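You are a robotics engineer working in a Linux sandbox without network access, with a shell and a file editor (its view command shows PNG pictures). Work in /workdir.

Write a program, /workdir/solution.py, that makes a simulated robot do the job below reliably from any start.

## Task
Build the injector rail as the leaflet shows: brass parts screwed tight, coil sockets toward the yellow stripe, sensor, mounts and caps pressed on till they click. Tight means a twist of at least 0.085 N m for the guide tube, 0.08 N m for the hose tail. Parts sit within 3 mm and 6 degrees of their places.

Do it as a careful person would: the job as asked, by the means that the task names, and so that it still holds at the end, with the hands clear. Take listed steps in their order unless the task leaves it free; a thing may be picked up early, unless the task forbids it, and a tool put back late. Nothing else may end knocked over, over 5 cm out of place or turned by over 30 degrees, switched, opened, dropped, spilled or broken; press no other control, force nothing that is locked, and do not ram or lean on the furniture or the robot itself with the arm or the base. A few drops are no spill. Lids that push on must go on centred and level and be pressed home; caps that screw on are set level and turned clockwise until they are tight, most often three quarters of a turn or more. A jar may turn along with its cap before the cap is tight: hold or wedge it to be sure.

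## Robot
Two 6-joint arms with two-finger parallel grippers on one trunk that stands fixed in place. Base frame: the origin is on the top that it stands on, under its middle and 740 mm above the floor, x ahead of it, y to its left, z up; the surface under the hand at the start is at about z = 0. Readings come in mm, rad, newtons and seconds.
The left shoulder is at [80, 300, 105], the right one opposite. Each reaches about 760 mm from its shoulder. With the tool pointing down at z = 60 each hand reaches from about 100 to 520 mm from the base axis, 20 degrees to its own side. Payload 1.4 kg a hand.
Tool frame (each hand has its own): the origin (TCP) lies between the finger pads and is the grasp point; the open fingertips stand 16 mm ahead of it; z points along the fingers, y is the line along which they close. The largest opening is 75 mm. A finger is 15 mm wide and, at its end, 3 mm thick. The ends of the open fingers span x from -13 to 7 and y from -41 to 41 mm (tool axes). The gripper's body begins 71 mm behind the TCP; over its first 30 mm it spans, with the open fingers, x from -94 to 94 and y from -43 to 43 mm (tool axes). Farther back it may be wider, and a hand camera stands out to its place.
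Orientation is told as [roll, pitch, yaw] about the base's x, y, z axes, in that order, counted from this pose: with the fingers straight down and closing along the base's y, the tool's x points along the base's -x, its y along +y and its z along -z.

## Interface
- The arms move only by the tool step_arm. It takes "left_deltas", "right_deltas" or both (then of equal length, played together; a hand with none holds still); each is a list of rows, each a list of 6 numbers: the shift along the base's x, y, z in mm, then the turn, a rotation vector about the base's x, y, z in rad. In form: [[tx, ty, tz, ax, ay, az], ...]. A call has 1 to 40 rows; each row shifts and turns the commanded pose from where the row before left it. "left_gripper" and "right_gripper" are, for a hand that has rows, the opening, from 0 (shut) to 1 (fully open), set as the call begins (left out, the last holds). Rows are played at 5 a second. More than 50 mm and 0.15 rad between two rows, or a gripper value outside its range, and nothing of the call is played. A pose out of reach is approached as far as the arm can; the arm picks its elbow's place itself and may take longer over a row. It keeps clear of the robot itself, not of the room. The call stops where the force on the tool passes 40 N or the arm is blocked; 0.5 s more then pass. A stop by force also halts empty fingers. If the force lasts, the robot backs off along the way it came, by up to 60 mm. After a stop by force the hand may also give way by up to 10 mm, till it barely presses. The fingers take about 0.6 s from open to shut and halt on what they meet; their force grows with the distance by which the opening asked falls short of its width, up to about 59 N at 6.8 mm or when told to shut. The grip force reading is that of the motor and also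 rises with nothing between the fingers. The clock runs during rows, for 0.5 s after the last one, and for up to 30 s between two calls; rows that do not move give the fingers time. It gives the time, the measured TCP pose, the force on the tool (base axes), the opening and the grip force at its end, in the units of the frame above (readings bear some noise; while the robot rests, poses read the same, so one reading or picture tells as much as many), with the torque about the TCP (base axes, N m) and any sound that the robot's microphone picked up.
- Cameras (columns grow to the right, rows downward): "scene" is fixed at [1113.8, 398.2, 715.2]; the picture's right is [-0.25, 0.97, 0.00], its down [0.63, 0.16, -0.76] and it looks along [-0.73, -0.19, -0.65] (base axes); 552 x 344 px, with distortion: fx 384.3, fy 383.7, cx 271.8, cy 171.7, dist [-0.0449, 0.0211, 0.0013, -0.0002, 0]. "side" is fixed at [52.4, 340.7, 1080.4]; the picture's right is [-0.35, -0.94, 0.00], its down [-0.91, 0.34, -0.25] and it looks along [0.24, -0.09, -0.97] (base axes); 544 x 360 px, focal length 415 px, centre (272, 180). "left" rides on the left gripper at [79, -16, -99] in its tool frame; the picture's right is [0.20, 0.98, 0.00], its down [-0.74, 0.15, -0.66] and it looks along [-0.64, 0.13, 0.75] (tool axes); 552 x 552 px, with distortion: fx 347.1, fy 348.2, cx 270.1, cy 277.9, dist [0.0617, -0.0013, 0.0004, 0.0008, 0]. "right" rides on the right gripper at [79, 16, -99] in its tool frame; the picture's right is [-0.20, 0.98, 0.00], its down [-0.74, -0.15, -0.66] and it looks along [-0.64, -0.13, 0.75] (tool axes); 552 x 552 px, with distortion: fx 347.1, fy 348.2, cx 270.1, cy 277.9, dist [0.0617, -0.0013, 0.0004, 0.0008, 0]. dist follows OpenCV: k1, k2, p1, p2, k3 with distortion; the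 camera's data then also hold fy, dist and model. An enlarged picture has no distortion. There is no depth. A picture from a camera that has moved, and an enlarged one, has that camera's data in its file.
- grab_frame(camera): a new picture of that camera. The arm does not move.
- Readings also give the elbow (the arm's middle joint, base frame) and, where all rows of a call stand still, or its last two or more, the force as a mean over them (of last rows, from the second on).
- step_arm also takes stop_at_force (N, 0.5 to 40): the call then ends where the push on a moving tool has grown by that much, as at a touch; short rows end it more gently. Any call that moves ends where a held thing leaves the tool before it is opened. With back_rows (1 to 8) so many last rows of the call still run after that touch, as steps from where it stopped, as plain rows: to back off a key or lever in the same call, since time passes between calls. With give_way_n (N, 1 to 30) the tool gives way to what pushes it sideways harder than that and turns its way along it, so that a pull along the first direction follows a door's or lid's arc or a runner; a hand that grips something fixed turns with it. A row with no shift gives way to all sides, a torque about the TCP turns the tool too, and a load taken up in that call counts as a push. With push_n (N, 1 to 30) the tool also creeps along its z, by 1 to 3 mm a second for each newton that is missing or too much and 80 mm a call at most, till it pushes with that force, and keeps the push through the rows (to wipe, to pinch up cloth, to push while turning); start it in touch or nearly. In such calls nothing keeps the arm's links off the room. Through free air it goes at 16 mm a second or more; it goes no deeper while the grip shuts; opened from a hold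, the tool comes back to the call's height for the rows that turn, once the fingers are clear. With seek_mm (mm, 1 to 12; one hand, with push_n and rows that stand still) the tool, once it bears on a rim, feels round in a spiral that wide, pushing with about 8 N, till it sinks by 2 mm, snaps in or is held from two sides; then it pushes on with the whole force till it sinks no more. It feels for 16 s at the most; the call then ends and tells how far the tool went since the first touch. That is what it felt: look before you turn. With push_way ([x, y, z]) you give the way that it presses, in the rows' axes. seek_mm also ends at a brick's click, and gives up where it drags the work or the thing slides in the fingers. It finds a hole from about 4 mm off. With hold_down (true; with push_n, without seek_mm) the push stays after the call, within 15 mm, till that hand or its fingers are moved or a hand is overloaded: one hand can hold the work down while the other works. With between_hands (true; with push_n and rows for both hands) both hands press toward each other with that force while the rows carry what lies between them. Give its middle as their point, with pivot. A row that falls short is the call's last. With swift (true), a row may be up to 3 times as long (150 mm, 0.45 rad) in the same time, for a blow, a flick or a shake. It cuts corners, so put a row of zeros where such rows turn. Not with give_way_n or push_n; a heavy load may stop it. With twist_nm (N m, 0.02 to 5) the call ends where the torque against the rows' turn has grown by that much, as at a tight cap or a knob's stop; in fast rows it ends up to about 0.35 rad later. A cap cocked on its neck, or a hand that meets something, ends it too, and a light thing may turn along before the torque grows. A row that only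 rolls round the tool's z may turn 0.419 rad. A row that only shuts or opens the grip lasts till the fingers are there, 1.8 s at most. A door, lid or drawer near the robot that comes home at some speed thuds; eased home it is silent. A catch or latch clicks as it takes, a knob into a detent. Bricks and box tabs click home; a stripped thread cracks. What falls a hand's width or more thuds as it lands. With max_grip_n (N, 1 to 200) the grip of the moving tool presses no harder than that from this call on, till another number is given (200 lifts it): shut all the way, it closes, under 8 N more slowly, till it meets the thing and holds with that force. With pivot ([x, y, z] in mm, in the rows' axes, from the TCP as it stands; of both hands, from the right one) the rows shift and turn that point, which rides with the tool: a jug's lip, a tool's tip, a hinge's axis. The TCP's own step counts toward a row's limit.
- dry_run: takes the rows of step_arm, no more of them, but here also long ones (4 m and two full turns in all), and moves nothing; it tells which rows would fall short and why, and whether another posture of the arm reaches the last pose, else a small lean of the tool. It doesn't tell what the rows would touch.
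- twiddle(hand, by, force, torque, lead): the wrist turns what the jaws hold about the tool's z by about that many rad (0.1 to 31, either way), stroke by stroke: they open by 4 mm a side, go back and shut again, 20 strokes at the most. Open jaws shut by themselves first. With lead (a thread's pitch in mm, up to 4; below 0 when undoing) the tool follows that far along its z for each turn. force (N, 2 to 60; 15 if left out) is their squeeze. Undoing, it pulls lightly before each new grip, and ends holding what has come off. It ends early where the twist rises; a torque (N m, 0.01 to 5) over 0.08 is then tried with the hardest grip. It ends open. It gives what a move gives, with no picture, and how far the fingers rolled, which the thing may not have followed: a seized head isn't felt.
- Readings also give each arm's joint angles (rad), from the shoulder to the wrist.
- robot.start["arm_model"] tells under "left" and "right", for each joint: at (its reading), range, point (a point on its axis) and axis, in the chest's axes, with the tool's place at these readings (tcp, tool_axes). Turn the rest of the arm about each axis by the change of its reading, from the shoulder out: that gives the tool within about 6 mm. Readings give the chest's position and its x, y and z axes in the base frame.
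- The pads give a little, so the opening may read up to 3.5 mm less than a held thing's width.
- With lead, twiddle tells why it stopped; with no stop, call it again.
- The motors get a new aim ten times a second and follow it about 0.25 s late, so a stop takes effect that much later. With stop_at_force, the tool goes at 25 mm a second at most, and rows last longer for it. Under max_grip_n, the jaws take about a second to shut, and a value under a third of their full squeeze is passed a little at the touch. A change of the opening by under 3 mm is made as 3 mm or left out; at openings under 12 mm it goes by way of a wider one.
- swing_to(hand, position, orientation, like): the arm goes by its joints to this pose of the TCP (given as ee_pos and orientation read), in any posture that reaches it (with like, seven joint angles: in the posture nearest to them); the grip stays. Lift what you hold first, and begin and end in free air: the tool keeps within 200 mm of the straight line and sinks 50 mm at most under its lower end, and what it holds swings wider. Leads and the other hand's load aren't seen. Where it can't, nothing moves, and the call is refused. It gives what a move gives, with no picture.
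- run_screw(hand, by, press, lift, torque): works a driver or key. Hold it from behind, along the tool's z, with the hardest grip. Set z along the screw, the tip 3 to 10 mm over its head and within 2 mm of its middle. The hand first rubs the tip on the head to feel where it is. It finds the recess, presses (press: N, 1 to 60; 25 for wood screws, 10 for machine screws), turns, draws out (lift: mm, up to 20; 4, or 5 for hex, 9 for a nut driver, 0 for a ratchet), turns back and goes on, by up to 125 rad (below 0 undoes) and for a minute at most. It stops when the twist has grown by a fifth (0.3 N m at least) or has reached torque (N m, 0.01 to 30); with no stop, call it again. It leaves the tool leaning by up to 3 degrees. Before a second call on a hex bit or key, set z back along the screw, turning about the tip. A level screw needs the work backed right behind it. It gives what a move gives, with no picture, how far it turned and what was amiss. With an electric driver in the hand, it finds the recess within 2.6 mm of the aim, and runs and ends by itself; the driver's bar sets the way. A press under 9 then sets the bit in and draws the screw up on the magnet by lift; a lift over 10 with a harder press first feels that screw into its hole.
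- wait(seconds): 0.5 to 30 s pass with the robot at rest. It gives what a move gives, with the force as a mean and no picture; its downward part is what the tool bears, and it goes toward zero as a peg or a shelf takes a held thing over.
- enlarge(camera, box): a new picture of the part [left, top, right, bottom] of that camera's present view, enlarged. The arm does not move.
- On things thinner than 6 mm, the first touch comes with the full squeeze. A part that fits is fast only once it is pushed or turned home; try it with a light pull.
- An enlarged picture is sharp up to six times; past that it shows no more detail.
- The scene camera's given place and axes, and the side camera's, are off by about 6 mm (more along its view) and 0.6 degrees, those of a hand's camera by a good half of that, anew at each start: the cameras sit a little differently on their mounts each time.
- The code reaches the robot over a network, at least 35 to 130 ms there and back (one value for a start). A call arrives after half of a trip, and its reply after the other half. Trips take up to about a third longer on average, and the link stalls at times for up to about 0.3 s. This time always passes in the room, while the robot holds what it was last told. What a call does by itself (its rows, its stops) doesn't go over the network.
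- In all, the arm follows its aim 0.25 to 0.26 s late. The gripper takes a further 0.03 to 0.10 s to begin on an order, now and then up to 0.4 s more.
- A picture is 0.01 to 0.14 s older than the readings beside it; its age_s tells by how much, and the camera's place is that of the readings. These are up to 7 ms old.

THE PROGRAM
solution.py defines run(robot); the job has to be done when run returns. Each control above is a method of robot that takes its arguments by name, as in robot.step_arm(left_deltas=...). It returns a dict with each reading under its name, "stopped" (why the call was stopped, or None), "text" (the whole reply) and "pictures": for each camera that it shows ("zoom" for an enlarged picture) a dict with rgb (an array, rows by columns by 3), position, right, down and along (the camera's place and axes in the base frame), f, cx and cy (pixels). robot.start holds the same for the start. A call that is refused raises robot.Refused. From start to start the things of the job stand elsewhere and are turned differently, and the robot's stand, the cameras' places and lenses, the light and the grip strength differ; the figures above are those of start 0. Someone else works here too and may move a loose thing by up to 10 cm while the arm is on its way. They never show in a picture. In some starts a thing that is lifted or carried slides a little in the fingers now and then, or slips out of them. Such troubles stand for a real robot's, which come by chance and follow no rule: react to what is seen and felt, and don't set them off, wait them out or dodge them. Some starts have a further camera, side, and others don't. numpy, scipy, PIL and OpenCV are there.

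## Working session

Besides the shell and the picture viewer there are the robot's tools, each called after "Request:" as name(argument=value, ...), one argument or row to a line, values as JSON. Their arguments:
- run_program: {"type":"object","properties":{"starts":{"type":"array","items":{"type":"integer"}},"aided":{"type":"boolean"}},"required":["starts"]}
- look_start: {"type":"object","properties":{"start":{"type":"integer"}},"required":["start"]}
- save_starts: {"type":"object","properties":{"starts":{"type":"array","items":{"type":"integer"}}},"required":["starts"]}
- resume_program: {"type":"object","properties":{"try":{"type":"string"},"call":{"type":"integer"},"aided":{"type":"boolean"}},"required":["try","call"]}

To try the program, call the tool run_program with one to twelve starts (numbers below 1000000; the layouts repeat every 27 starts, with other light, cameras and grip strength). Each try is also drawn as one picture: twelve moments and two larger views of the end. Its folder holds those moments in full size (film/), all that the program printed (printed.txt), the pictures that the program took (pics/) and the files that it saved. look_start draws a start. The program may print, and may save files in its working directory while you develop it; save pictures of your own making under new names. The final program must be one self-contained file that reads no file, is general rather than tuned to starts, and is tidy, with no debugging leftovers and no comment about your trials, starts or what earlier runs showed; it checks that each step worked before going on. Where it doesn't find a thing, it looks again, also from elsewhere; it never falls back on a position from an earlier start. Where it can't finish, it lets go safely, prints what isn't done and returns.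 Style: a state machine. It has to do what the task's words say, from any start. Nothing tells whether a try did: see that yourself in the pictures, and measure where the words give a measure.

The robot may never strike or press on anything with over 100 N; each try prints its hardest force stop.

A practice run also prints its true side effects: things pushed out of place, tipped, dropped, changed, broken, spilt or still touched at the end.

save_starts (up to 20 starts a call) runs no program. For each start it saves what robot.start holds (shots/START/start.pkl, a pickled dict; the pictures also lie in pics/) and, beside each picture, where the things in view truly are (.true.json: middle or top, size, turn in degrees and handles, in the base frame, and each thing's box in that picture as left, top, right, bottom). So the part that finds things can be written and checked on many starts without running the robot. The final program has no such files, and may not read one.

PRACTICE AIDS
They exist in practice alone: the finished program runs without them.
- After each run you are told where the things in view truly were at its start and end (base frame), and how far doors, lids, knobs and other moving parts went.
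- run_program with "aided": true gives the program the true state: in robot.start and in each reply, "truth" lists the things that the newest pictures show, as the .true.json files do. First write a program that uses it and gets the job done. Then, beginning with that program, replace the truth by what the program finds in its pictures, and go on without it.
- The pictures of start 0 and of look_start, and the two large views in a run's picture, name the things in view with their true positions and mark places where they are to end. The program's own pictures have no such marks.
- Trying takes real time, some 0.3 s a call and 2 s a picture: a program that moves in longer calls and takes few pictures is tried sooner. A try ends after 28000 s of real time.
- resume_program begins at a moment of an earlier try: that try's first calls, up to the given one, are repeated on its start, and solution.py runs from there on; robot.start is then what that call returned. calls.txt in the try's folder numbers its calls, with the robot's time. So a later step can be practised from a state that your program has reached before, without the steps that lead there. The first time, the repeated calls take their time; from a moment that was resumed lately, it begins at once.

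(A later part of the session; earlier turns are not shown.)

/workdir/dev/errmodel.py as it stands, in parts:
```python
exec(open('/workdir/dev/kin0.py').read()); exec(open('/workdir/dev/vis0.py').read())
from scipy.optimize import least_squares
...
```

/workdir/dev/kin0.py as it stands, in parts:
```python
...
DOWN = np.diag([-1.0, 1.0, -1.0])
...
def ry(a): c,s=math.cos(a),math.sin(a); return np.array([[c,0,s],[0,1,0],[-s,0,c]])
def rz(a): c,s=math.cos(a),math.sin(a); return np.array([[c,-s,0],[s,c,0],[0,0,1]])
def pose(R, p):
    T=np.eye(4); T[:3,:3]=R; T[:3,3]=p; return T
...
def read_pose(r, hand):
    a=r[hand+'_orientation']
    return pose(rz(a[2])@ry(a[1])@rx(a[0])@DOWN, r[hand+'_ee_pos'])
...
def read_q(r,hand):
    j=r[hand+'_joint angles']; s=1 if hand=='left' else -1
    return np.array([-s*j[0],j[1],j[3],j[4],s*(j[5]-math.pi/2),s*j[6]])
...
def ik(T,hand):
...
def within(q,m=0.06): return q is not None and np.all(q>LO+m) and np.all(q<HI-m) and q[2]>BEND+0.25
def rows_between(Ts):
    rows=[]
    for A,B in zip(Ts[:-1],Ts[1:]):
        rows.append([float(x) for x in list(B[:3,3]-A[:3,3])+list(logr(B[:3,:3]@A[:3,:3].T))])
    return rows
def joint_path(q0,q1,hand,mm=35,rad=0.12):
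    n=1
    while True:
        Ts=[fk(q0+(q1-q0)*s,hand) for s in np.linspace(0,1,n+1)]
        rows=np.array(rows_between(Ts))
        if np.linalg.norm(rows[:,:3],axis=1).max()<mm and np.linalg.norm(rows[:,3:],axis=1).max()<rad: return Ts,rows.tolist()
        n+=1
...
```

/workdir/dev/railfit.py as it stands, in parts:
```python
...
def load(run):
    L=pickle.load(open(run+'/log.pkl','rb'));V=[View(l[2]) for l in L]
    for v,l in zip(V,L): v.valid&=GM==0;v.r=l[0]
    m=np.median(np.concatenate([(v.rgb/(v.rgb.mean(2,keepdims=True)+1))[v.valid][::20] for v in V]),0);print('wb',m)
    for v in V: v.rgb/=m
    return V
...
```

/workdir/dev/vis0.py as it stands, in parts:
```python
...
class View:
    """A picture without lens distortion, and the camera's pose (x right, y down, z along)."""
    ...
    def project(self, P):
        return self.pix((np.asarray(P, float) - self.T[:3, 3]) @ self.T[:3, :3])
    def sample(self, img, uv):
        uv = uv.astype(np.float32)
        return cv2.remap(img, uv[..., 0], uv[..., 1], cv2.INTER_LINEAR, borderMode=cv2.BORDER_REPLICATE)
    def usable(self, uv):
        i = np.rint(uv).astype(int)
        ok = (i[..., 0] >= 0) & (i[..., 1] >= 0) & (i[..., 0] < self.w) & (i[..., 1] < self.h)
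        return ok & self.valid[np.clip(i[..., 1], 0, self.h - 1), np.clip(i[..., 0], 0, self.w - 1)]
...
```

Request:
run_program(
  starts=[0,1,2,3,4,5,6,7,8,9,10,11],
)

```text
start 0: the program ran to its end; ended at 65 s after 53 calls; force stops 0; side effects: none; picture: runs/007_start0/film.png
truly, at the start (base frame, mm): plunger middle [505.0, 112.0, 13.0], turned -59.0 degrees; injector coil middle [173.0, 92.0, 14.0], turned 153.0 degrees; plunger middle [476.0, -133.0, 13.0], turned -12.0 degrees; injector coil middle [428.0, 80.0, 14.0], turned 104.0 degrees; plunger middle [406.0, 149.0, 13.0], turned 46.0 degrees; injector coil middle [379.0, 378.0, 14.0], turned 15.0 degrees; plunger middle [80.0, -22.0, 13.0], turned -127.0 degrees; injector coil middle [444.0, 235.0, 14.0], turned -154.0 degrees; guide tube middle [351.0, 483.0, 10.0], turned -8.0 degrees; coil cap middle [352.0, -183.0, 8.0], turned -120.0 degrees; guide tube middle [266.0, 465.0, 10.0], turned -32.0 degrees; coil cap middle [445.0, 134.0, 8.0], turned -98.0 degrees; guide tube middle [653.0, 457.0, 10.0], turned 97.0 degrees; coil cap middle [415.0, -12.0, 8.0], turned 142.0 degrees; guide tube middle [211.0, 366.0, 10.0], turned -71.0 degrees; coil cap middle [470.0, 6.0, 8.0], turned 173.0 degrees
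truly, at the end (base frame, mm): plunger middle [505.0, 112.0, 13.0], turned -59.0 degrees; injector coil middle [173.0, 92.0, 14.0], turned 153.0 degrees; plunger middle [476.0, -133.0, 13.0], turned -12.0 degrees; injector coil middle [428.0, 80.0, 14.0], turned 104.0 degrees; plunger middle [406.0, 149.0, 13.0], turned 46.0 degrees; injector coil middle [379.0, 378.0, 14.0], turned 15.0 degrees; plunger middle [80.0, -22.0, 13.0], turned -127.0 degrees; injector coil middle [444.0, 235.0, 14.0], turned -154.0 degrees; guide tube middle [351.0, 483.0, 10.0], turned -8.0 degrees; coil cap middle [352.0, -183.0, 8.0], turned -120.0 degrees; guide tube middle [266.0, 465.0, 10.0], turned -32.0 degrees; coil cap middle [445.0, 134.0, 8.0], turned -98.0 degrees; guide tube middle [653.0, 457.0, 10.0], turned 97.0 degrees; coil cap middle [415.0, -12.0, 8.0], turned 142.0 degrees; guide tube middle [211.0, 366.0, 10.0], turned -71.0 degrees; coil cap middle [470.0, 6.0, 8.0], turned 173.0 degrees

start 1: the program ran to its end; ended at 63 s after 53 calls; force stops 0; side effects: none; picture: runs/007_start1/film.png
truly, at the start (base frame, mm): plunger middle [459.0, -10.0, 13.0], turned 83.0 degrees; injector coil middle [261.0, 387.0, 14.0], turned -173.0 degrees; plunger middle [427.0, -61.0, 13.0], turned 145.0 degrees; injector coil middle [443.0, 379.0, 14.0], turned 165.0 degrees; plunger middle [183.0, 239.0, 13.0], turned 2.0 degrees; injector coil middle [521.0, 487.0, 14.0], turned -61.0 degrees; plunger middle [170.0, -39.0, 13.0], turned 123.0 degrees; injector coil middle [410.0, 600.0, 14.0], turned 116.0 degrees; guide tube middle [434.0, 323.0, 10.0], turned -85.0 degrees; coil cap middle [488.0, 366.0, 8.0], turned -161.0 degrees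; guide tube middle [232.0, 489.0, 10.0], turned -28.0 degrees; coil cap middle [619.0, 84.0, 8.0], turned -147.0 degrees; guide tube middle [540.0, 611.0, 10.0], turned 98.0 degrees; coil cap middle [474.0, 167.0, 8.0], turned 88.0 degrees; guide tube middle [204.0, 685.0, 10.0], turned 85.0 degrees; coil cap middle [521.0, 219.0, 8.0], turned -68.0 degrees
truly, at the end (base frame, mm): plunger middle [459.0, -10.0, 13.0], turned 83.0 degrees; injector coil middle [261.0, 387.0, 14.0], turned -173.0 degrees; plunger middle [427.0, -61.0, 13.0], turned 145.0 degrees; injector coil middle [443.0, 379.0, 14.0], turned 165.0 degrees; plunger middle [183.0, 239.0, 13.0], turned 2.0 degrees; injector coil middle [521.0, 487.0, 14.0], turned -61.0 degrees; plunger middle [170.0, -39.0, 13.0], turned 123.0 degrees; injector coil middle [410.0, 600.0, 14.0], turned 116.0 degrees; guide tube middle [434.0, 323.0, 10.0], turned -85.0 degrees; coil cap middle [488.0, 366.0, 8.0], turned -161.0 degrees; guide tube middle [232.0, 489.0, 10.0], turned -28.0 degrees; coil cap middle [619.0, 84.0, 8.0], turned -147.0 degrees; guide tube middle [540.0, 611.0, 10.0], turned 98.0 degrees; coil cap middle [474.0, 167.0, 8.0], turned 88.0 degrees; guide tube middle [204.0, 685.0, 10.0], turned 85.0 degrees; coil cap middle [521.0, 219.0, 8.0], turned -68.0 degrees

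start 2: the program ran to its end; ended at 63 s after 53 calls; force stops 0; side effects: none; picture: runs/007_start2/film.png
truly, at the start (base frame, mm): plunger middle [441.0, 335.0, 13.0], turned 180.0 degrees; injector coil middle [273.0, 614.0, 14.0], turned 104.0 degrees; plunger middle [231.0, 255.0, 13.0], turned 21.0 degrees; injector coil middle [577.0, 670.0, 14.0], turned 111.0 degrees; plunger middle [508.0, 223.0, 13.0], turned 58.0 degrees; injector coil middle [491.0, 707.0, 14.0], turned 95.0 degrees; plunger middle [285.0, 164.0, 17.0], turned -103.0 degrees; injector coil middle [143.0, 613.0, 14.0], turned -35.0 degrees; guide tube middle [392.0, 606.0, 10.0], turned -24.0 degrees; coil cap middle [442.0, 147.0, 8.0], turned -143.0 degrees; guide tube middle [472.0, 381.0, 10.0], turned -158.0 degrees; coil cap middle [189.0, 262.0, 8.0], turned 7.0 degrees; guide tube middle [218.0, 330.0, 10.0], turned 74.0 degrees; coil cap middle [202.0, 426.0, 8.0], turned 157.0 degrees; guide tube middle [456.0, 527.0, 10.0], turned -175.0 degrees; coil cap middle [497.0, 53.0, 8.0], turned 49.0 degrees
truly, at the end (base frame, mm): plunger middle [441.0, 335.0, 13.0], turned 180.0 degrees; injector coil middle [273.0, 614.0, 14.0], turned 104.0 degrees; injector coil middle [577.0, 670.0, 14.0], turned 111.0 degrees; plunger middle [508.0, 223.0, 13.0], turned 58.0 degrees; injector coil middle [491.0, 707.0, 14.0], turned 95.0 degrees; plunger middle [285.0, 164.0, 17.0], turned -103.0 degrees; injector coil middle [143.0, 613.0, 14.0], turned -35.0 degrees; guide tube middle [392.0, 606.0, 10.0], turned -24.0 degrees; coil cap middle [442.0, 147.0, 8.0], turned -143.0 degrees; guide tube middle [472.0, 381.0, 10.0], turned -158.0 degrees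; coil cap middle [189.0, 262.0, 8.0], turned 7.0 degrees; guide tube middle [218.0, 330.0, 10.0], turned 74.0 degrees; coil cap middle [202.0, 426.0, 8.0], turned 157.0 degrees; guide tube middle [456.0, 527.0, 10.0], turned -175.0 degrees; coil cap middle [497.0, 53.0, 8.0], turned 49.0 degrees; hose tail middle [521.0, 139.0, 10.0], turned 30.0 degrees

start 3: the program ran to its end; ended at 63 s after 53 calls; force stops 0; side effects: none; picture: runs/007_start3/film.png
truly, at the start (base frame, mm): plunger middle [557.0, -221.0, 13.0], turned -95.0 degrees; injector coil middle [174.0, 228.0, 14.0], turned 94.0 degrees; plunger middle [304.0, -142.0, 13.0], turned 97.0 degrees; injector coil middle [420.0, 165.0, 14.0], turned 163.0 degrees; plunger middle [490.0, -128.0, 13.0], turned 68.0 degrees; injector coil middle [230.0, 99.0, 14.0], turned 178.0 degrees; plunger middle [769.0, -39.0, 13.0], turned -108.0 degrees; injector coil middle [191.0, 16.0, 14.0], turned 142.0 degrees; guide tube middle [427.0, 95.0, 10.0], turned -14.0 degrees; coil cap middle [301.0, 75.0, 8.0], turned -39.0 degrees; guide tube middle [257.0, 185.0, 10.0], turned 58.0 degrees; coil cap middle [714.0, -43.0, 8.0], turned 1.0 degrees; guide tube middle [323.0, -93.0, 10.0], turned -32.0 degrees; coil cap middle [396.0, -129.0, 8.0], turned -171.0 degrees; guide tube middle [169.0, -67.0, 10.0], turned 81.0 degrees; coil cap middle [687.0, 147.0, 8.0], turned 66.0 degrees
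truly, at the end (base frame, mm): plunger middle [557.0, -221.0, 13.0], turned -95.0 degrees; injector coil middle [174.0, 228.0, 14.0], turned 94.0 degrees; plunger middle [304.0, -142.0, 13.0], turned 97.0 degrees; injector coil middle [420.0, 165.0, 14.0], turned 163.0 degrees; plunger middle [490.0, -128.0, 13.0], turned 68.0 degrees; injector coil middle [230.0, 99.0, 14.0], turned 178.0 degrees; plunger middle [769.0, -39.0, 13.0], turned -108.0 degrees; injector coil middle [191.0, 16.0, 14.0], turned 142.0 degrees; guide tube middle [427.0, 95.0, 10.0], turned -14.0 degrees; coil cap middle [301.0, 75.0, 8.0], turned -39.0 degrees; guide tube middle [257.0, 185.0, 10.0], turned 58.0 degrees; coil cap middle [714.0, -43.0, 8.0], turned 1.0 degrees; guide tube middle [323.0, -93.0, 10.0], turned -32.0 degrees; coil cap middle [396.0, -129.0, 8.0], turned -171.0 degrees; guide tube middle [169.0, -67.0, 10.0], turned 81.0 degrees; coil cap middle [687.0, 147.0, 8.0], turned 66.0 degrees

start 4: the program ran to its end; ended at 63 s after 53 calls; force stops 0; side effects: none; picture: runs/007_start4/film.png
truly, at the start (base frame, mm): plunger middle [406.0, 409.0, 13.0], turned -42.0 degrees; injector coil middle [394.0, 642.0, 14.0], turned -122.0 degrees; plunger middle [230.0, 439.0, 13.0], turned 29.0 degrees; injector coil middle [437.0, 710.0, 14.0], turned -54.0 degrees; plunger middle [323.0, 84.0, 13.0], turned 116.0 degrees; injector coil middle [481.0, 577.0, 14.0], turned 161.0 degrees; plunger middle [383.0, 210.0, 13.0], turned 146.0 degrees; injector coil middle [634.0, 704.0, 14.0], turned 34.0 degrees; guide tube middle [427.0, 327.0, 10.0], turned -39.0 degrees; coil cap middle [386.0, 456.0, 8.0], turned -141.0 degrees; guide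 tube middle [347.0, 786.0, 10.0], turned -53.0 degrees; coil cap middle [485.0, 311.0, 8.0], turned -3.0 degrees; guide tube middle [258.0, 730.0, 10.0], turned 106.0 degrees; coil cap middle [335.0, 191.0, 8.0], turned 21.0 degrees; guide tube middle [452.0, 452.0, 10.0], turned 175.0 degrees; coil cap middle [454.0, 213.0, 8.0], turned -15.0 degrees
truly, at the end (base frame, mm): plunger middle [406.0, 409.0, 13.0], turned -42.0 degrees; injector coil middle [394.0, 642.0, 14.0], turned -122.0 degrees; plunger middle [230.0, 439.0, 13.0], turned 29.0 degrees; injector coil middle [437.0, 710.0, 14.0], turned -54.0 degrees; plunger middle [323.0, 84.0, 13.0], turned 116.0 degrees; injector coil middle [481.0, 577.0, 14.0], turned 161.0 degrees; plunger middle [383.0, 210.0, 13.0], turned 146.0 degrees; injector coil middle [634.0, 704.0, 14.0], turned 34.0 degrees; guide tube middle [427.0, 327.0, 10.0], turned -39.0 degrees; coil cap middle [386.0, 456.0, 8.0], turned -141.0 degrees; guide tube middle [347.0, 786.0, 10.0], turned -53.0 degrees; coil cap middle [485.0, 311.0, 8.0], turned -3.0 degrees; guide tube middle [258.0, 730.0, 10.0], turned 106.0 degrees; coil cap middle [335.0, 191.0, 8.0], turned 21.0 degrees; guide tube middle [452.0, 452.0, 10.0], turned 175.0 degrees; coil cap middle [454.0, 213.0, 8.0], turned -15.0 degrees

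start 5: the program ran to its end; ended at 64 s after 53 calls; force stops 0; side effects: none; picture: runs/007_start5/film.png
truly, at the start (base frame, mm): plunger middle [142.0, 526.0, 13.0], turned -116.0 degrees; injector coil middle [395.0, 691.0, 14.0], turned 116.0 degrees; plunger middle [497.0, 433.0, 13.0], turned 126.0 degrees; injector coil middle [277.0, 679.0, 14.0], turned -146.0 degrees; plunger middle [406.0, 82.0, 13.0], turned 76.0 degrees; injector coil middle [307.0, 773.0, 14.0], turned -97.0 degrees; plunger middle [456.0, 302.0, 13.0], turned -43.0 degrees; injector coil middle [474.0, 818.0, 14.0], turned -144.0 degrees; guide tube middle [136.0, 581.0, 10.0], turned -123.0 degrees; coil cap middle [447.0, 145.0, 8.0], turned 171.0 degrees; guide tube middle [27.0, 649.0, 10.0], turned 162.0 degrees; coil cap middle [429.0, 209.0, 8.0], turned 131.0 degrees; guide tube middle [547.0, 675.0, 10.0], turned 8.0 degrees; coil cap middle [500.0, 379.0, 8.0], turned 56.0 degrees; guide tube middle [376.0, 560.0, 10.0], turned -126.0 degrees; coil cap middle [160.0, 169.0, 8.0], turned 159.0 degrees
truly, at the end (base frame, mm): plunger middle [142.0, 526.0, 13.0], turned -116.0 degrees; injector coil middle [395.0, 691.0, 14.0], turned 116.0 degrees; plunger middle [497.0, 433.0, 13.0], turned 126.0 degrees; injector coil middle [277.0, 679.0, 14.0], turned -146.0 degrees; plunger middle [406.0, 82.0, 13.0], turned 76.0 degrees; injector coil middle [307.0, 773.0, 14.0], turned -97.0 degrees; plunger middle [456.0, 302.0, 13.0], turned -43.0 degrees; injector coil middle [474.0, 818.0, 14.0], turned -144.0 degrees; guide tube middle [136.0, 581.0, 10.0], turned -123.0 degrees; coil cap middle [447.0, 145.0, 8.0], turned 171.0 degrees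; guide tube middle [27.0, 649.0, 10.0], turned 162.0 degrees; coil cap middle [429.0, 209.0, 8.0], turned 131.0 degrees; guide tube middle [547.0, 675.0, 10.0], turned 8.0 degrees; coil cap middle [500.0, 379.0, 8.0], turned 56.0 degrees; guide tube middle [376.0, 560.0, 10.0], turned -126.0 degrees; coil cap middle [160.0, 169.0, 8.0], turned 159.0 degrees

start 6: the program ran to its end; ended at 60 s after 53 calls; force stops 0; side effects: none; picture: runs/007_start6/film.png
truly, at the start (base frame, mm): plunger middle [515.0, -82.0, 13.0], turned -106.0 degrees; injector coil middle [229.0, 228.0, 14.0], turned -175.0 degrees; plunger middle [541.0, 148.0, 13.0], turned 31.0 degrees; injector coil middle [510.0, 334.0, 14.0], turned 72.0 degrees; plunger middle [389.0, 29.0, 13.0], turned -19.0 degrees; injector coil middle [452.0, 203.0, 14.0], turned -30.0 degrees; plunger middle [533.0, 68.0, 13.0], turned -161.0 degrees; injector coil middle [427.0, 546.0, 14.0], turned -113.0 degrees; guide tube middle [394.0, 619.0, 10.0], turned 64.0 degrees; coil cap middle [177.0, 97.0, 8.0], turned 177.0 degrees; guide tube middle [635.0, 578.0, 10.0], turned -89.0 degrees; coil cap middle [390.0, -35.0, 8.0], turned -37.0 degrees; guide tube middle [236.0, 343.0, 10.0], turned -139.0 degrees; coil cap middle [254.0, 154.0, 8.0], turned -117.0 degrees; guide tube middle [414.0, 450.0, 10.0], turned 152.0 degrees; coil cap middle [457.0, -131.0, 8.0], turned 82.0 degrees
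truly, at the end (base frame, mm): plunger middle [515.0, -82.0, 13.0], turned -106.0 degrees; injector coil middle [229.0, 228.0, 14.0], turned -175.0 degrees; plunger middle [541.0, 148.0, 13.0], turned 31.0 degrees; injector coil middle [510.0, 334.0, 14.0], turned 72.0 degrees; plunger middle [389.0, 29.0, 13.0], turned -19.0 degrees; injector coil middle [452.0, 203.0, 14.0], turned -30.0 degrees; plunger middle [533.0, 68.0, 13.0], turned -161.0 degrees; injector coil middle [427.0, 546.0, 14.0], turned -113.0 degrees; guide tube middle [394.0, 619.0, 10.0], turned 64.0 degrees; coil cap middle [177.0, 97.0, 8.0], turned 177.0 degrees; guide tube middle [635.0, 578.0, 10.0], turned -89.0 degrees; coil cap middle [390.0, -35.0, 8.0], turned -37.0 degrees; guide tube middle [236.0, 343.0, 10.0], turned -139.0 degrees; coil cap middle [254.0, 154.0, 8.0], turned -117.0 degrees; guide tube middle [414.0, 450.0, 10.0], turned 152.0 degrees; coil cap middle [457.0, -131.0, 8.0], turned 82.0 degrees

start 7: the program ran to its end; ended at 62 s after 53 calls; force stops 0; side effects: none; picture: runs/007_start7/film.png
truly, at the start (base frame, mm): plunger middle [512.0, -155.0, 13.0], turned -26.0 degrees; injector coil middle [483.0, 362.0, 14.0], turned -97.0 degrees; plunger middle [447.0, 182.0, 13.0], turned 136.0 degrees; injector coil middle [400.0, 375.0, 14.0], turned 57.0 degrees; plunger middle [384.0, -154.0, 13.0], turned 131.0 degrees; injector coil middle [400.0, 599.0, 14.0], turned -63.0 degrees; plunger middle [142.0, -177.0, 13.0], turned -37.0 degrees; injector coil middle [377.0, 464.0, 14.0], turned -122.0 degrees; guide tube middle [132.0, 418.0, 10.0], turned -163.0 degrees; coil cap middle [504.0, 120.0, 8.0], turned 57.0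 degrees; guide tube middle [275.0, 167.0, 10.0], turned 54.0 degrees; coil cap middle [244.0, 86.0, 8.0], turned 144.0 degrees; guide tube middle [445.0, 265.0, 10.0], turned -100.0 degrees; coil cap middle [401.0, -102.0, 8.0], turned -8.0 degrees; guide tube middle [558.0, 480.0, 10.0], turned 63.0 degrees; coil cap middle [204.0, 17.0, 8.0], turned -149.0 degrees
truly, at the end (base frame, mm): plunger middle [512.0, -155.0, 13.0], turned -26.0 degrees; injector coil middle [483.0, 362.0, 14.0], turned -97.0 degrees; plunger middle [447.0, 182.0, 13.0], turned 136.0 degrees; injector coil middle [400.0, 375.0, 14.0], turned 57.0 degrees; plunger middle [384.0, -154.0, 13.0], turned 131.0 degrees; injector coil middle [400.0, 599.0, 14.0], turned -63.0 degrees; plunger middle [142.0, -177.0, 13.0], turned -37.0 degrees; injector coil middle [377.0, 464.0, 14.0], turned -122.0 degrees; guide tube middle [132.0, 418.0, 10.0], turned -163.0 degrees; coil cap middle [504.0, 120.0, 8.0], turned 57.0 degrees; guide tube middle [275.0, 167.0, 10.0], turned 54.0 degrees; coil cap middle [244.0, 86.0, 8.0], turned 144.0 degrees; guide tube middle [445.0, 265.0, 10.0], turned -100.0 degrees; coil cap middle [401.0, -102.0, 8.0], turned -8.0 degrees; guide tube middle [558.0, 480.0, 10.0], turned 63.0 degrees; coil cap middle [204.0, 17.0, 8.0], turned -149.0 degrees

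start 8: the program ran to its end; ended at 60 s after 53 calls; force stops 0; side effects: none; picture: runs/007_start8/film.png
truly, at the start (base frame, mm): plunger middle [157.0, -138.0, 13.0], turned 130.0 degrees; injector coil middle [504.0, 648.0, 14.0], turned 129.0 degrees; plunger middle [225.0, 55.0, 13.0], turned -131.0 degrees; injector coil middle [237.0, 500.0, 14.0], turned -139.0 degrees; plunger middle [366.0, -155.0, 13.0], turned 3.0 degrees; injector coil middle [504.0, 516.0, 14.0], turned -161.0 degrees; plunger middle [419.0, 110.0, 13.0], turned 58.0 degrees; injector coil middle [479.0, 361.0, 14.0], turned 21.0 degrees; guide tube middle [466.0, 231.0, 10.0], turned 160.0 degrees; coil cap middle [393.0, -61.0, 8.0], turned -153.0 degrees; guide tube middle [195.0, 260.0, 10.0], turned 100.0 degrees; coil cap middle [340.0, -218.0, 8.0], turned 72.0 degrees; guide tube middle [185.0, 594.0, 10.0], turned -133.0 degrees; coil cap middle [358.0, 14.0, 8.0], turned -62.0 degrees; guide tube middle [393.0, 202.0, 10.0], turned 102.0 degrees; coil cap middle [445.0, 31.0, 8.0], turned 18.0 degrees
truly, at the end (base frame, mm): plunger middle [157.0, -138.0, 13.0], turned 130.0 degrees; injector coil middle [504.0, 648.0, 14.0], turned 129.0 degrees; plunger middle [225.0, 55.0, 13.0], turned -131.0 degrees; injector coil middle [237.0, 500.0, 14.0], turned -139.0 degrees; plunger middle [366.0, -155.0, 13.0], turned 3.0 degrees; injector coil middle [504.0, 516.0, 14.0], turned -161.0 degrees; plunger middle [419.0, 110.0, 13.0], turned 58.0 degrees; injector coil middle [479.0, 361.0, 14.0], turned 21.0 degrees; guide tube middle [466.0, 231.0, 10.0], turned 160.0 degrees; coil cap middle [393.0, -61.0, 8.0], turned -153.0 degrees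; guide tube middle [195.0, 260.0, 10.0], turned 100.0 degrees; coil cap middle [340.0, -218.0, 8.0], turned 72.0 degrees; guide tube middle [185.0, 594.0, 10.0], turned -133.0 degrees; coil cap middle [358.0, 14.0, 8.0], turned -62.0 degrees; guide tube middle [393.0, 202.0, 10.0], turned 102.0 degrees; coil cap middle [445.0, 31.0, 8.0], turned 18.0 degrees

start 9: the program ran to its end; ended at 60 s after 53 calls; force stops 0; side effects: none; picture: runs/007_start9/film.png
truly, at the start (base frame, mm): plunger middle [397.0, 49.0, 13.0], turned -3.0 degrees; injector coil middle [500.0, 301.0, 14.0], turned 133.0 degrees; plunger middle [119.0, 92.0, 13.0], turned -109.0 degrees; injector coil middle [289.0, 692.0, 14.0], turned -80.0 degrees; plunger middle [392.0, 256.0, 13.0], turned -90.0 degrees; injector coil middle [421.0, 825.0, 14.0], turned 152.0 degrees; plunger middle [72.0, 131.0, 13.0], turned -27.0 degrees; injector coil middle [413.0, 395.0, 14.0], turned 21.0 degrees; guide tube middle [523.0, 504.0, 10.0], turned 80.0 degrees; coil cap middle [207.0, 459.0, 8.0], turned 55.0 degrees; guide tube middle [447.0, 576.0, 10.0], turned 51.0 degrees; coil cap middle [406.0, 300.0, 8.0], turned -161.0 degrees; guide tube middle [192.0, 522.0, 10.0], turned -164.0 degrees; coil cap middle [509.0, 231.0, 8.0], turned -179.0 degrees; guide tube middle [361.0, 714.0, 10.0], turned 174.0 degrees; coil cap middle [216.0, 18.0, 8.0], turned -136.0 degrees
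truly, at the end (base frame, mm): plunger middle [397.0, 49.0, 13.0], turned -3.0 degrees; injector coil middle [500.0, 301.0, 14.0], turned 133.0 degrees; injector coil middle [289.0, 692.0, 14.0], turned -80.0 degrees; plunger middle [392.0, 256.0, 13.0], turned -90.0 degrees; injector coil middle [421.0, 825.0, 14.0], turned 152.0 degrees; plunger middle [72.0, 131.0, 13.0], turned -27.0 degrees; injector coil middle [413.0, 395.0, 14.0], turned 21.0 degrees; guide tube middle [523.0, 504.0, 10.0], turned 80.0 degrees; coil cap middle [207.0, 459.0, 8.0], turned 55.0 degrees; guide tube middle [447.0, 576.0, 10.0], turned 51.0 degrees; coil cap middle [406.0, 300.0, 8.0], turned -161.0 degrees; guide tube middle [192.0, 522.0, 10.0], turned -164.0 degrees; coil cap middle [509.0, 231.0, 8.0], turned -179.0 degrees; guide tube middle [361.0, 714.0, 10.0], turned 174.0 degrees; coil cap middle [216.0, 18.0, 8.0], turned -136.0 degrees; hose tail middle [171.0, 375.0, 10.0], turned -104.0 degrees

start 10: the program ran to its end; ended at 60 s after 53 calls; force stops 0; side effects: none; picture: runs/007_start10/film.png
truly, at the start (base frame, mm): plunger middle [205.0, 233.0, 13.0], turned 69.0 degrees; injector coil middle [323.0, 530.0, 14.0], turned -49.0 degrees; plunger middle [260.0, 448.0, 13.0], turned 29.0 degrees; injector coil middle [506.0, 679.0, 14.0], turned -18.0 degrees; plunger middle [543.0, 95.0, 13.0], turned -31.0 degrees; injector coil middle [473.0, 334.0, 14.0], turned -82.0 degrees; plunger middle [214.0, 339.0, 13.0], turned 63.0 degrees; injector coil middle [431.0, 558.0, 14.0], turned 101.0 degrees; guide tube middle [406.0, 654.0, 10.0], turned 115.0 degrees; coil cap middle [452.0, -31.0, 8.0], turned 135.0 degrees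; guide tube middle [98.0, 507.0, 10.0], turned -108.0 degrees; coil cap middle [440.0, 421.0, 8.0], turned 176.0 degrees; guide tube middle [214.0, 579.0, 10.0], turned -149.0 degrees; coil cap middle [502.0, 180.0, 8.0], turned -23.0 degrees; guide tube middle [161.0, 414.0, 10.0], turned 80.0 degrees; coil cap middle [444.0, 55.0, 8.0], turned 137.0 degrees
truly, at the end (base frame, mm): plunger middle [205.0, 233.0, 13.0], turned 69.0 degrees; injector coil middle [323.0, 530.0, 14.0], turned -49.0 degrees; injector coil middle [506.0, 679.0, 14.0], turned -18.0 degrees; plunger middle [543.0, 95.0, 13.0], turned -31.0 degrees; injector coil middle [473.0, 334.0, 14.0], turned -82.0 degrees; plunger middle [214.0, 339.0, 13.0], turned 63.0 degrees; injector coil middle [431.0, 558.0, 14.0], turned 101.0 degrees; guide tube middle [406.0, 654.0, 10.0], turned 115.0 degrees; coil cap middle [452.0, -31.0, 8.0], turned 135.0 degrees; coil cap middle [440.0, 421.0, 8.0], turned 176.0 degrees; guide tube middle [214.0, 579.0, 10.0], turned -149.0 degrees; coil cap middle [502.0, 180.0, 8.0], turned -23.0 degrees; guide tube middle [161.0, 414.0, 10.0], turned 80.0 degrees; coil cap middle [444.0, 55.0, 8.0], turned 137.0 degrees; hose tail middle [382.0, 148.0, 10.0], turned -123.0 degrees; temperature sensor middle [125.0, 95.0, 9.0], turned -52.0 degrees

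start 11: the program ran to its end; ended at 64 s after 53 calls; force stops 0; side effects: none; picture: runs/007_start11/film.png
truly, at the start (base frame, mm): plunger middle [527.0, -144.0, 13.0], turned 135.0 degrees; injector coil middle [521.0, 365.0, 14.0], turned -131.0 degrees; plunger middle [208.0, 171.0, 13.0], turned -29.0 degrees; injector coil middle [374.0, 592.0, 14.0], turned 105.0 degrees; plunger middle [423.0, 196.0, 13.0], turned 125.0 degrees; injector coil middle [498.0, 272.0, 14.0], turned -68.0 degrees; plunger middle [417.0, 102.0, 13.0], turned 56.0 degrees; injector coil middle [427.0, 330.0, 14.0], turned -157.0 degrees; guide tube middle [234.0, 478.0, 10.0], turned 99.0 degrees; coil cap middle [448.0, 151.0, 8.0], turned -158.0 degrees; guide tube middle [643.0, 592.0, 10.0], turned -178.0 degrees; coil cap middle [422.0, -79.0, 8.0], turned -76.0 degrees; guide tube middle [436.0, 455.0, 10.0], turned 83.0 degrees; coil cap middle [516.0, 219.0, 8.0], turned 161.0 degrees; guide tube middle [192.0, 275.0, 10.0], turned 30.0 degrees; coil cap middle [115.0, 184.0, 8.0], turned 155.0 degrees
truly, at the end (base frame, mm): plunger middle [527.0, -144.0, 13.0], turned 135.0 degrees; injector coil middle [521.0, 365.0, 14.0], turned -131.0 degrees; plunger middle [208.0, 171.0, 13.0], turned -29.0 degrees; injector coil middle [374.0, 592.0, 14.0], turned 105.0 degrees; plunger middle [423.0, 196.0, 13.0], turned 125.0 degrees; injector coil middle [498.0, 272.0, 14.0], turned -68.0 degrees; plunger middle [417.0, 102.0, 13.0], turned 56.0 degrees; injector coil middle [427.0, 330.0, 14.0], turned -157.0 degrees; guide tube middle [234.0, 478.0, 10.0], turned 99.0 degrees; coil cap middle [448.0, 151.0, 8.0], turned -158.0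 degrees; guide tube middle [643.0, 592.0, 10.0], turned -178.0 degrees; coil cap middle [422.0, -79.0, 8.0], turned -76.0 degrees; guide tube middle [436.0, 455.0, 10.0], turned 83.0 degrees; coil cap middle [516.0, 219.0, 8.0], turned 161.0 degrees; guide tube middle [192.0, 275.0, 10.0], turned 30.0 degrees; coil cap middle [115.0, 184.0, 8.0], turned 155.0 degrees
```

```bash
cd /workdir && python3 - <<'E'
import pickle,numpy as np,cv2
L=pickle.load(open('runs/007_start3/log.pkl','rb'))
ims=[cv2.resize(L[i][3]['rgb'],(400,400),interpolation=cv2.INTER_AREA) for i in (1,4,9,10,11,12,13,14,15,16,22,23)]
cv2.imwrite('/tmp/a.png',np.vstack([np.hstack(ims[i*4:i*4+4]) for i in range(3)])[...,::-1])
E
```

```text
(no output)
```

View /tmp/a.png

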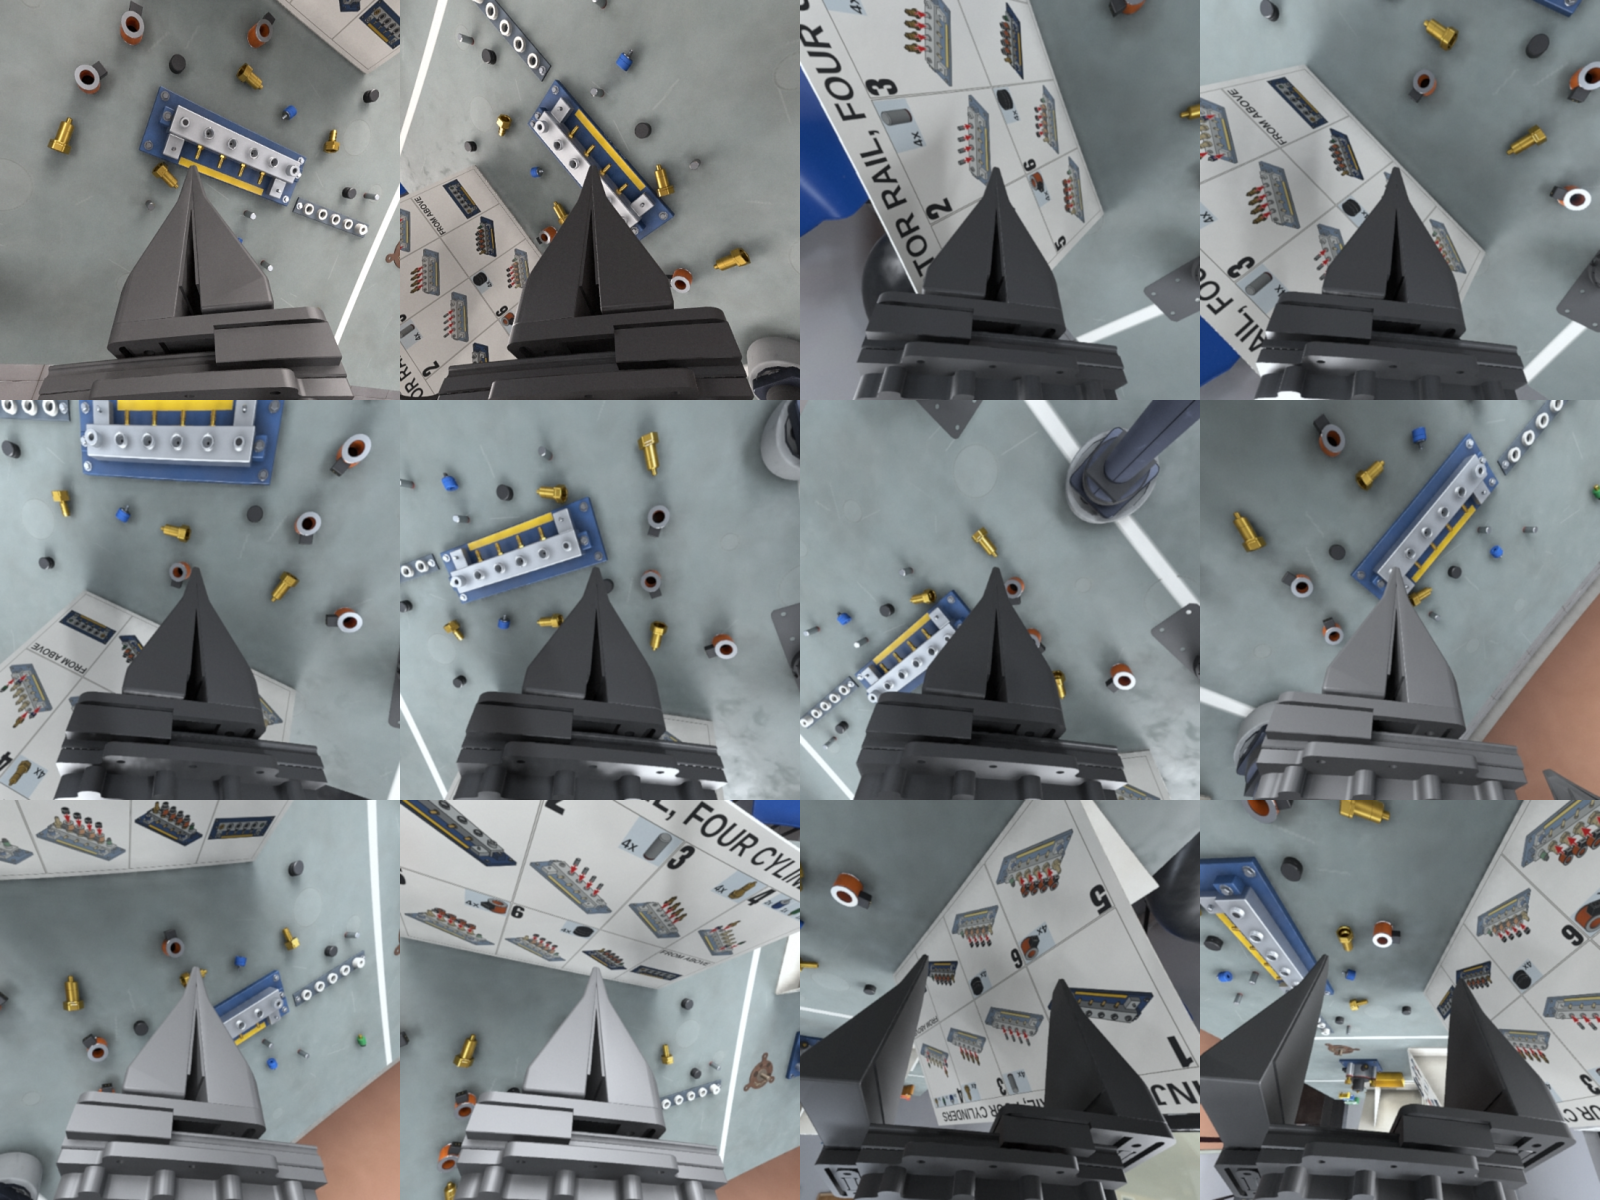

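```bash
cd /workdir && cat > /tmp/t.py <<'E'
exec(open('/workdir/dev/kin0.py').read()); exec(open('/workdir/dev/vis0.py').read())
GM=np.zeros((552,552),np.uint8);cv2.fillPoly(GM,[np.array([(270,215),(225,290),(140,400),(30,470),(30,552),(540,552),(480,410),(400,390),(315,290)])],1)
xs=np.arange(900,-100,-2.5);ys=np.arange(950,-400,-2.5);P=np.stack([*np.meshgrid(xs,ys,indexing='ij'),np.zeros((len(xs),len(ys)))],-1)
out=[]
for s in (3,0,1,2,4,5,6,9,11):
    L=pickle.load(open(f'runs/007_start{s}/log.pkl','rb'));best=np.zeros(P.shape[:2]);im=np.zeros(P.shape,'f4')
    for h,r,q,p in L[:20]:
        v=View(p);v.valid&=GM==0;uv=v.project(P);d=P-v.T[:3,3];w=-d[...,2]/np.linalg.norm(d,axis=2)*v.usable(uv)*(d@v.T[:3,2]>10)
        m=w>best;im[m]=v.sample(v.rgb,uv)[m];best[m]=w[m]
    im=im.astype('u1')
    for y in(300,-300): cv2.circle(im,(int((950-y)/2.5),int(840/2.5)),184,(255,0,0))
    cv2.putText(im,str(s),(5,20),0,.7,(255,255,0),2);out.append(im)
cv2.imwrite('/tmp/a.png',np.vstack([np.hstack(out[i*3:i*3+3]) for i in range(3)])[...,::-1])
E
python3 /tmp/t.py
```

```text
(no output)
```

View /tmp/a.png

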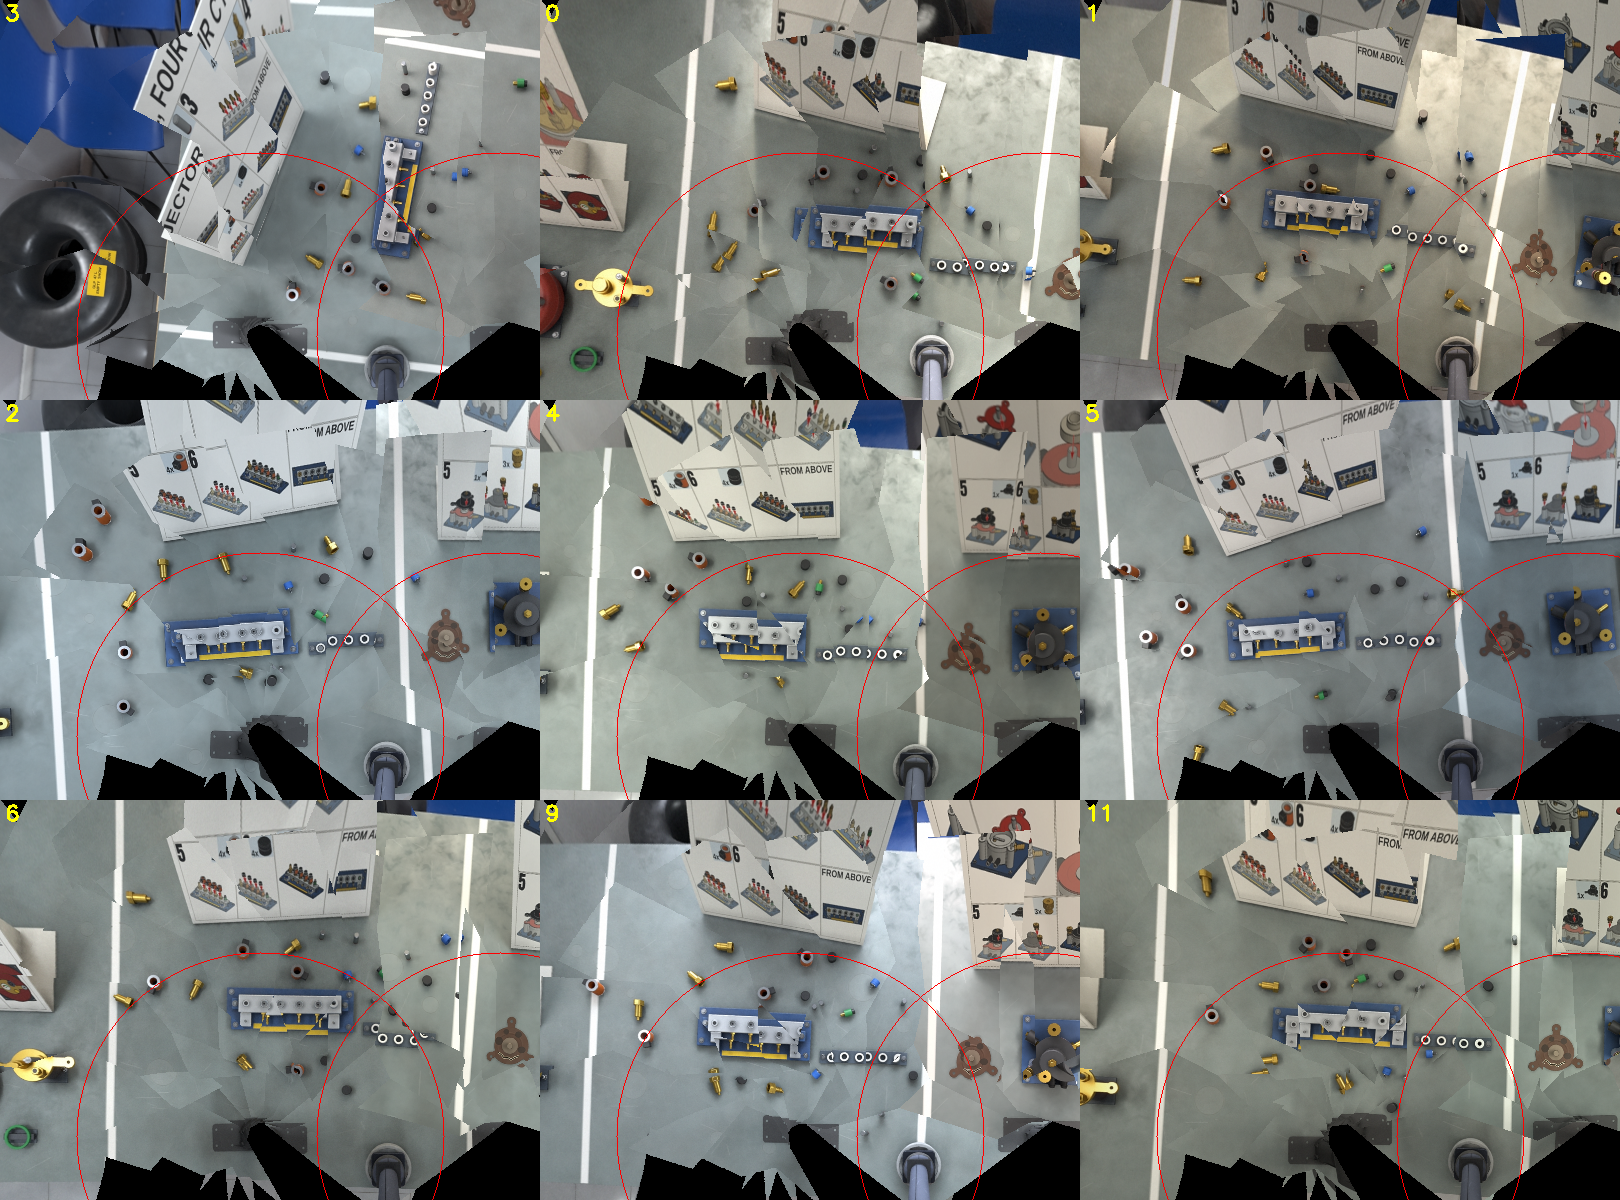

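```bash
cd /workdir && cat > dev/exp_env.py <<'E'
def run(robot):
    r=robot.start; log=[]; h='left'
    def step(rows,**k):
        nonlocal r
        r=robot.step_arm(left_deltas=rows,**k); return r
    def move(qt,g=0.0):
        q0=ik(read_pose(r,h),h)
        Ts,rows=joint_path(q0,np.array(qt,float),h,40,0.13)
        for i in range(0,len(rows),39): step(rows[i:i+39]+[[0]*6]*(i+39>=len(rows)),left_gripper=g)
        if r['stopped']: print('stopped',r['stopped'])
    sc=r['pictures']['scene']; Rs=np.array([sc['right'],sc['down'],sc['along']]).T; ps=np.array(sc['position'])
    q=read_q(r,h); move([q[0],-.1,1.45,1.45,0,0],1.0)
    p=np.array([330,480,200.]); d=p-ps; d/=np.linalg.norm(d)
    z=np.array([0,0,-1.])-d*(-d[2]); z/=np.linalg.norm(z)
    for name,y in (('side',d),('side2',-d),('back',np.cross(z,d)),('back2',-np.cross(z,d))):
        T=pose(np.array([np.cross(y,z),y,z]).T,p); q=ik(T,h)
        if not within(q): print(name,'no',q); continue
        for g in (1.0,0.0) if name[0]=='b' else (0.0,):
            move(q,g); step([[0]*6]*3,left_gripper=g)
            for back,k in ((35,6),(70,3)):
                c=(p-z*back-T[:3,0]*20-ps)@Rs; u,v=c[:2]/c[2]*sc['f']+[sc['cx'],sc['cy']]
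                w,hh=276/k,172/k
                pic=robot.enlarge(camera='scene',box=[int(u-w),int(v-hh),int(u+w),int(v+hh)])['pictures']['zoom']
                log.append((name,g,read_pose(r,h),pic))
    pickle.dump(log,open('log.pkl','wb'))
    a=1.2; P=np.array([60+330*math.cos(a),300+330*math.sin(a),0])
    def touch(name,R,z0,g):
        T=pose(R,P+[0,0,z0]); q=ik(T,h)
        if not within(q): print(name,'no',q); return
        move(q,g); e=[(read_pose(r,h)[:3,3]-T[:3,3]).round(1)]
        for _ in range(2):
            step(rows_between([read_pose(r,h),T])+[[0]*6]); e.append((read_pose(r,h)[:3,3]-T[:3,3]).round(1))
        f0=r['left_contact_force']; t0=r['t']
        step([[0,0,-4,0,0,0]]*int(z0/4+1),stop_at_force=6)
        print(name,*e,'z',round(r['left_ee_pos'][2],1),np.round(np.array(r['left_contact_force'])-f0),r['left_torque'],round(r['t']-t0,1),(r['stopped'] or '')[:60])
        step([[0,0,25,0,0,0]]*3)
    A=rz(a)
    touch('down',A@DOWN,60,0.3)
    for t in (35,45,55,65,80): touch('cam%d'%t,A@ry(-math.radians(t))@DOWN,50+t*.9,0.3)
    touch('down',A@DOWN,60,0.3)
    for t in (40,55,70): touch('closing%d'%t,A@ry(-math.radians(t))@rz(1.57)@DOWN,50+t*.9,0.3)
    touch('down',A@DOWN,60,0.3)
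    for t in (30,40,50,65): touch('back%d'%t,A@rz(-1.57)@ry(math.radians(t))@DOWN,50+t*.9,0.3)
    print(r['text'])
E
cat dev/kin0.py dev/exp_env.py > solution.py
```

```text
(no output)
```

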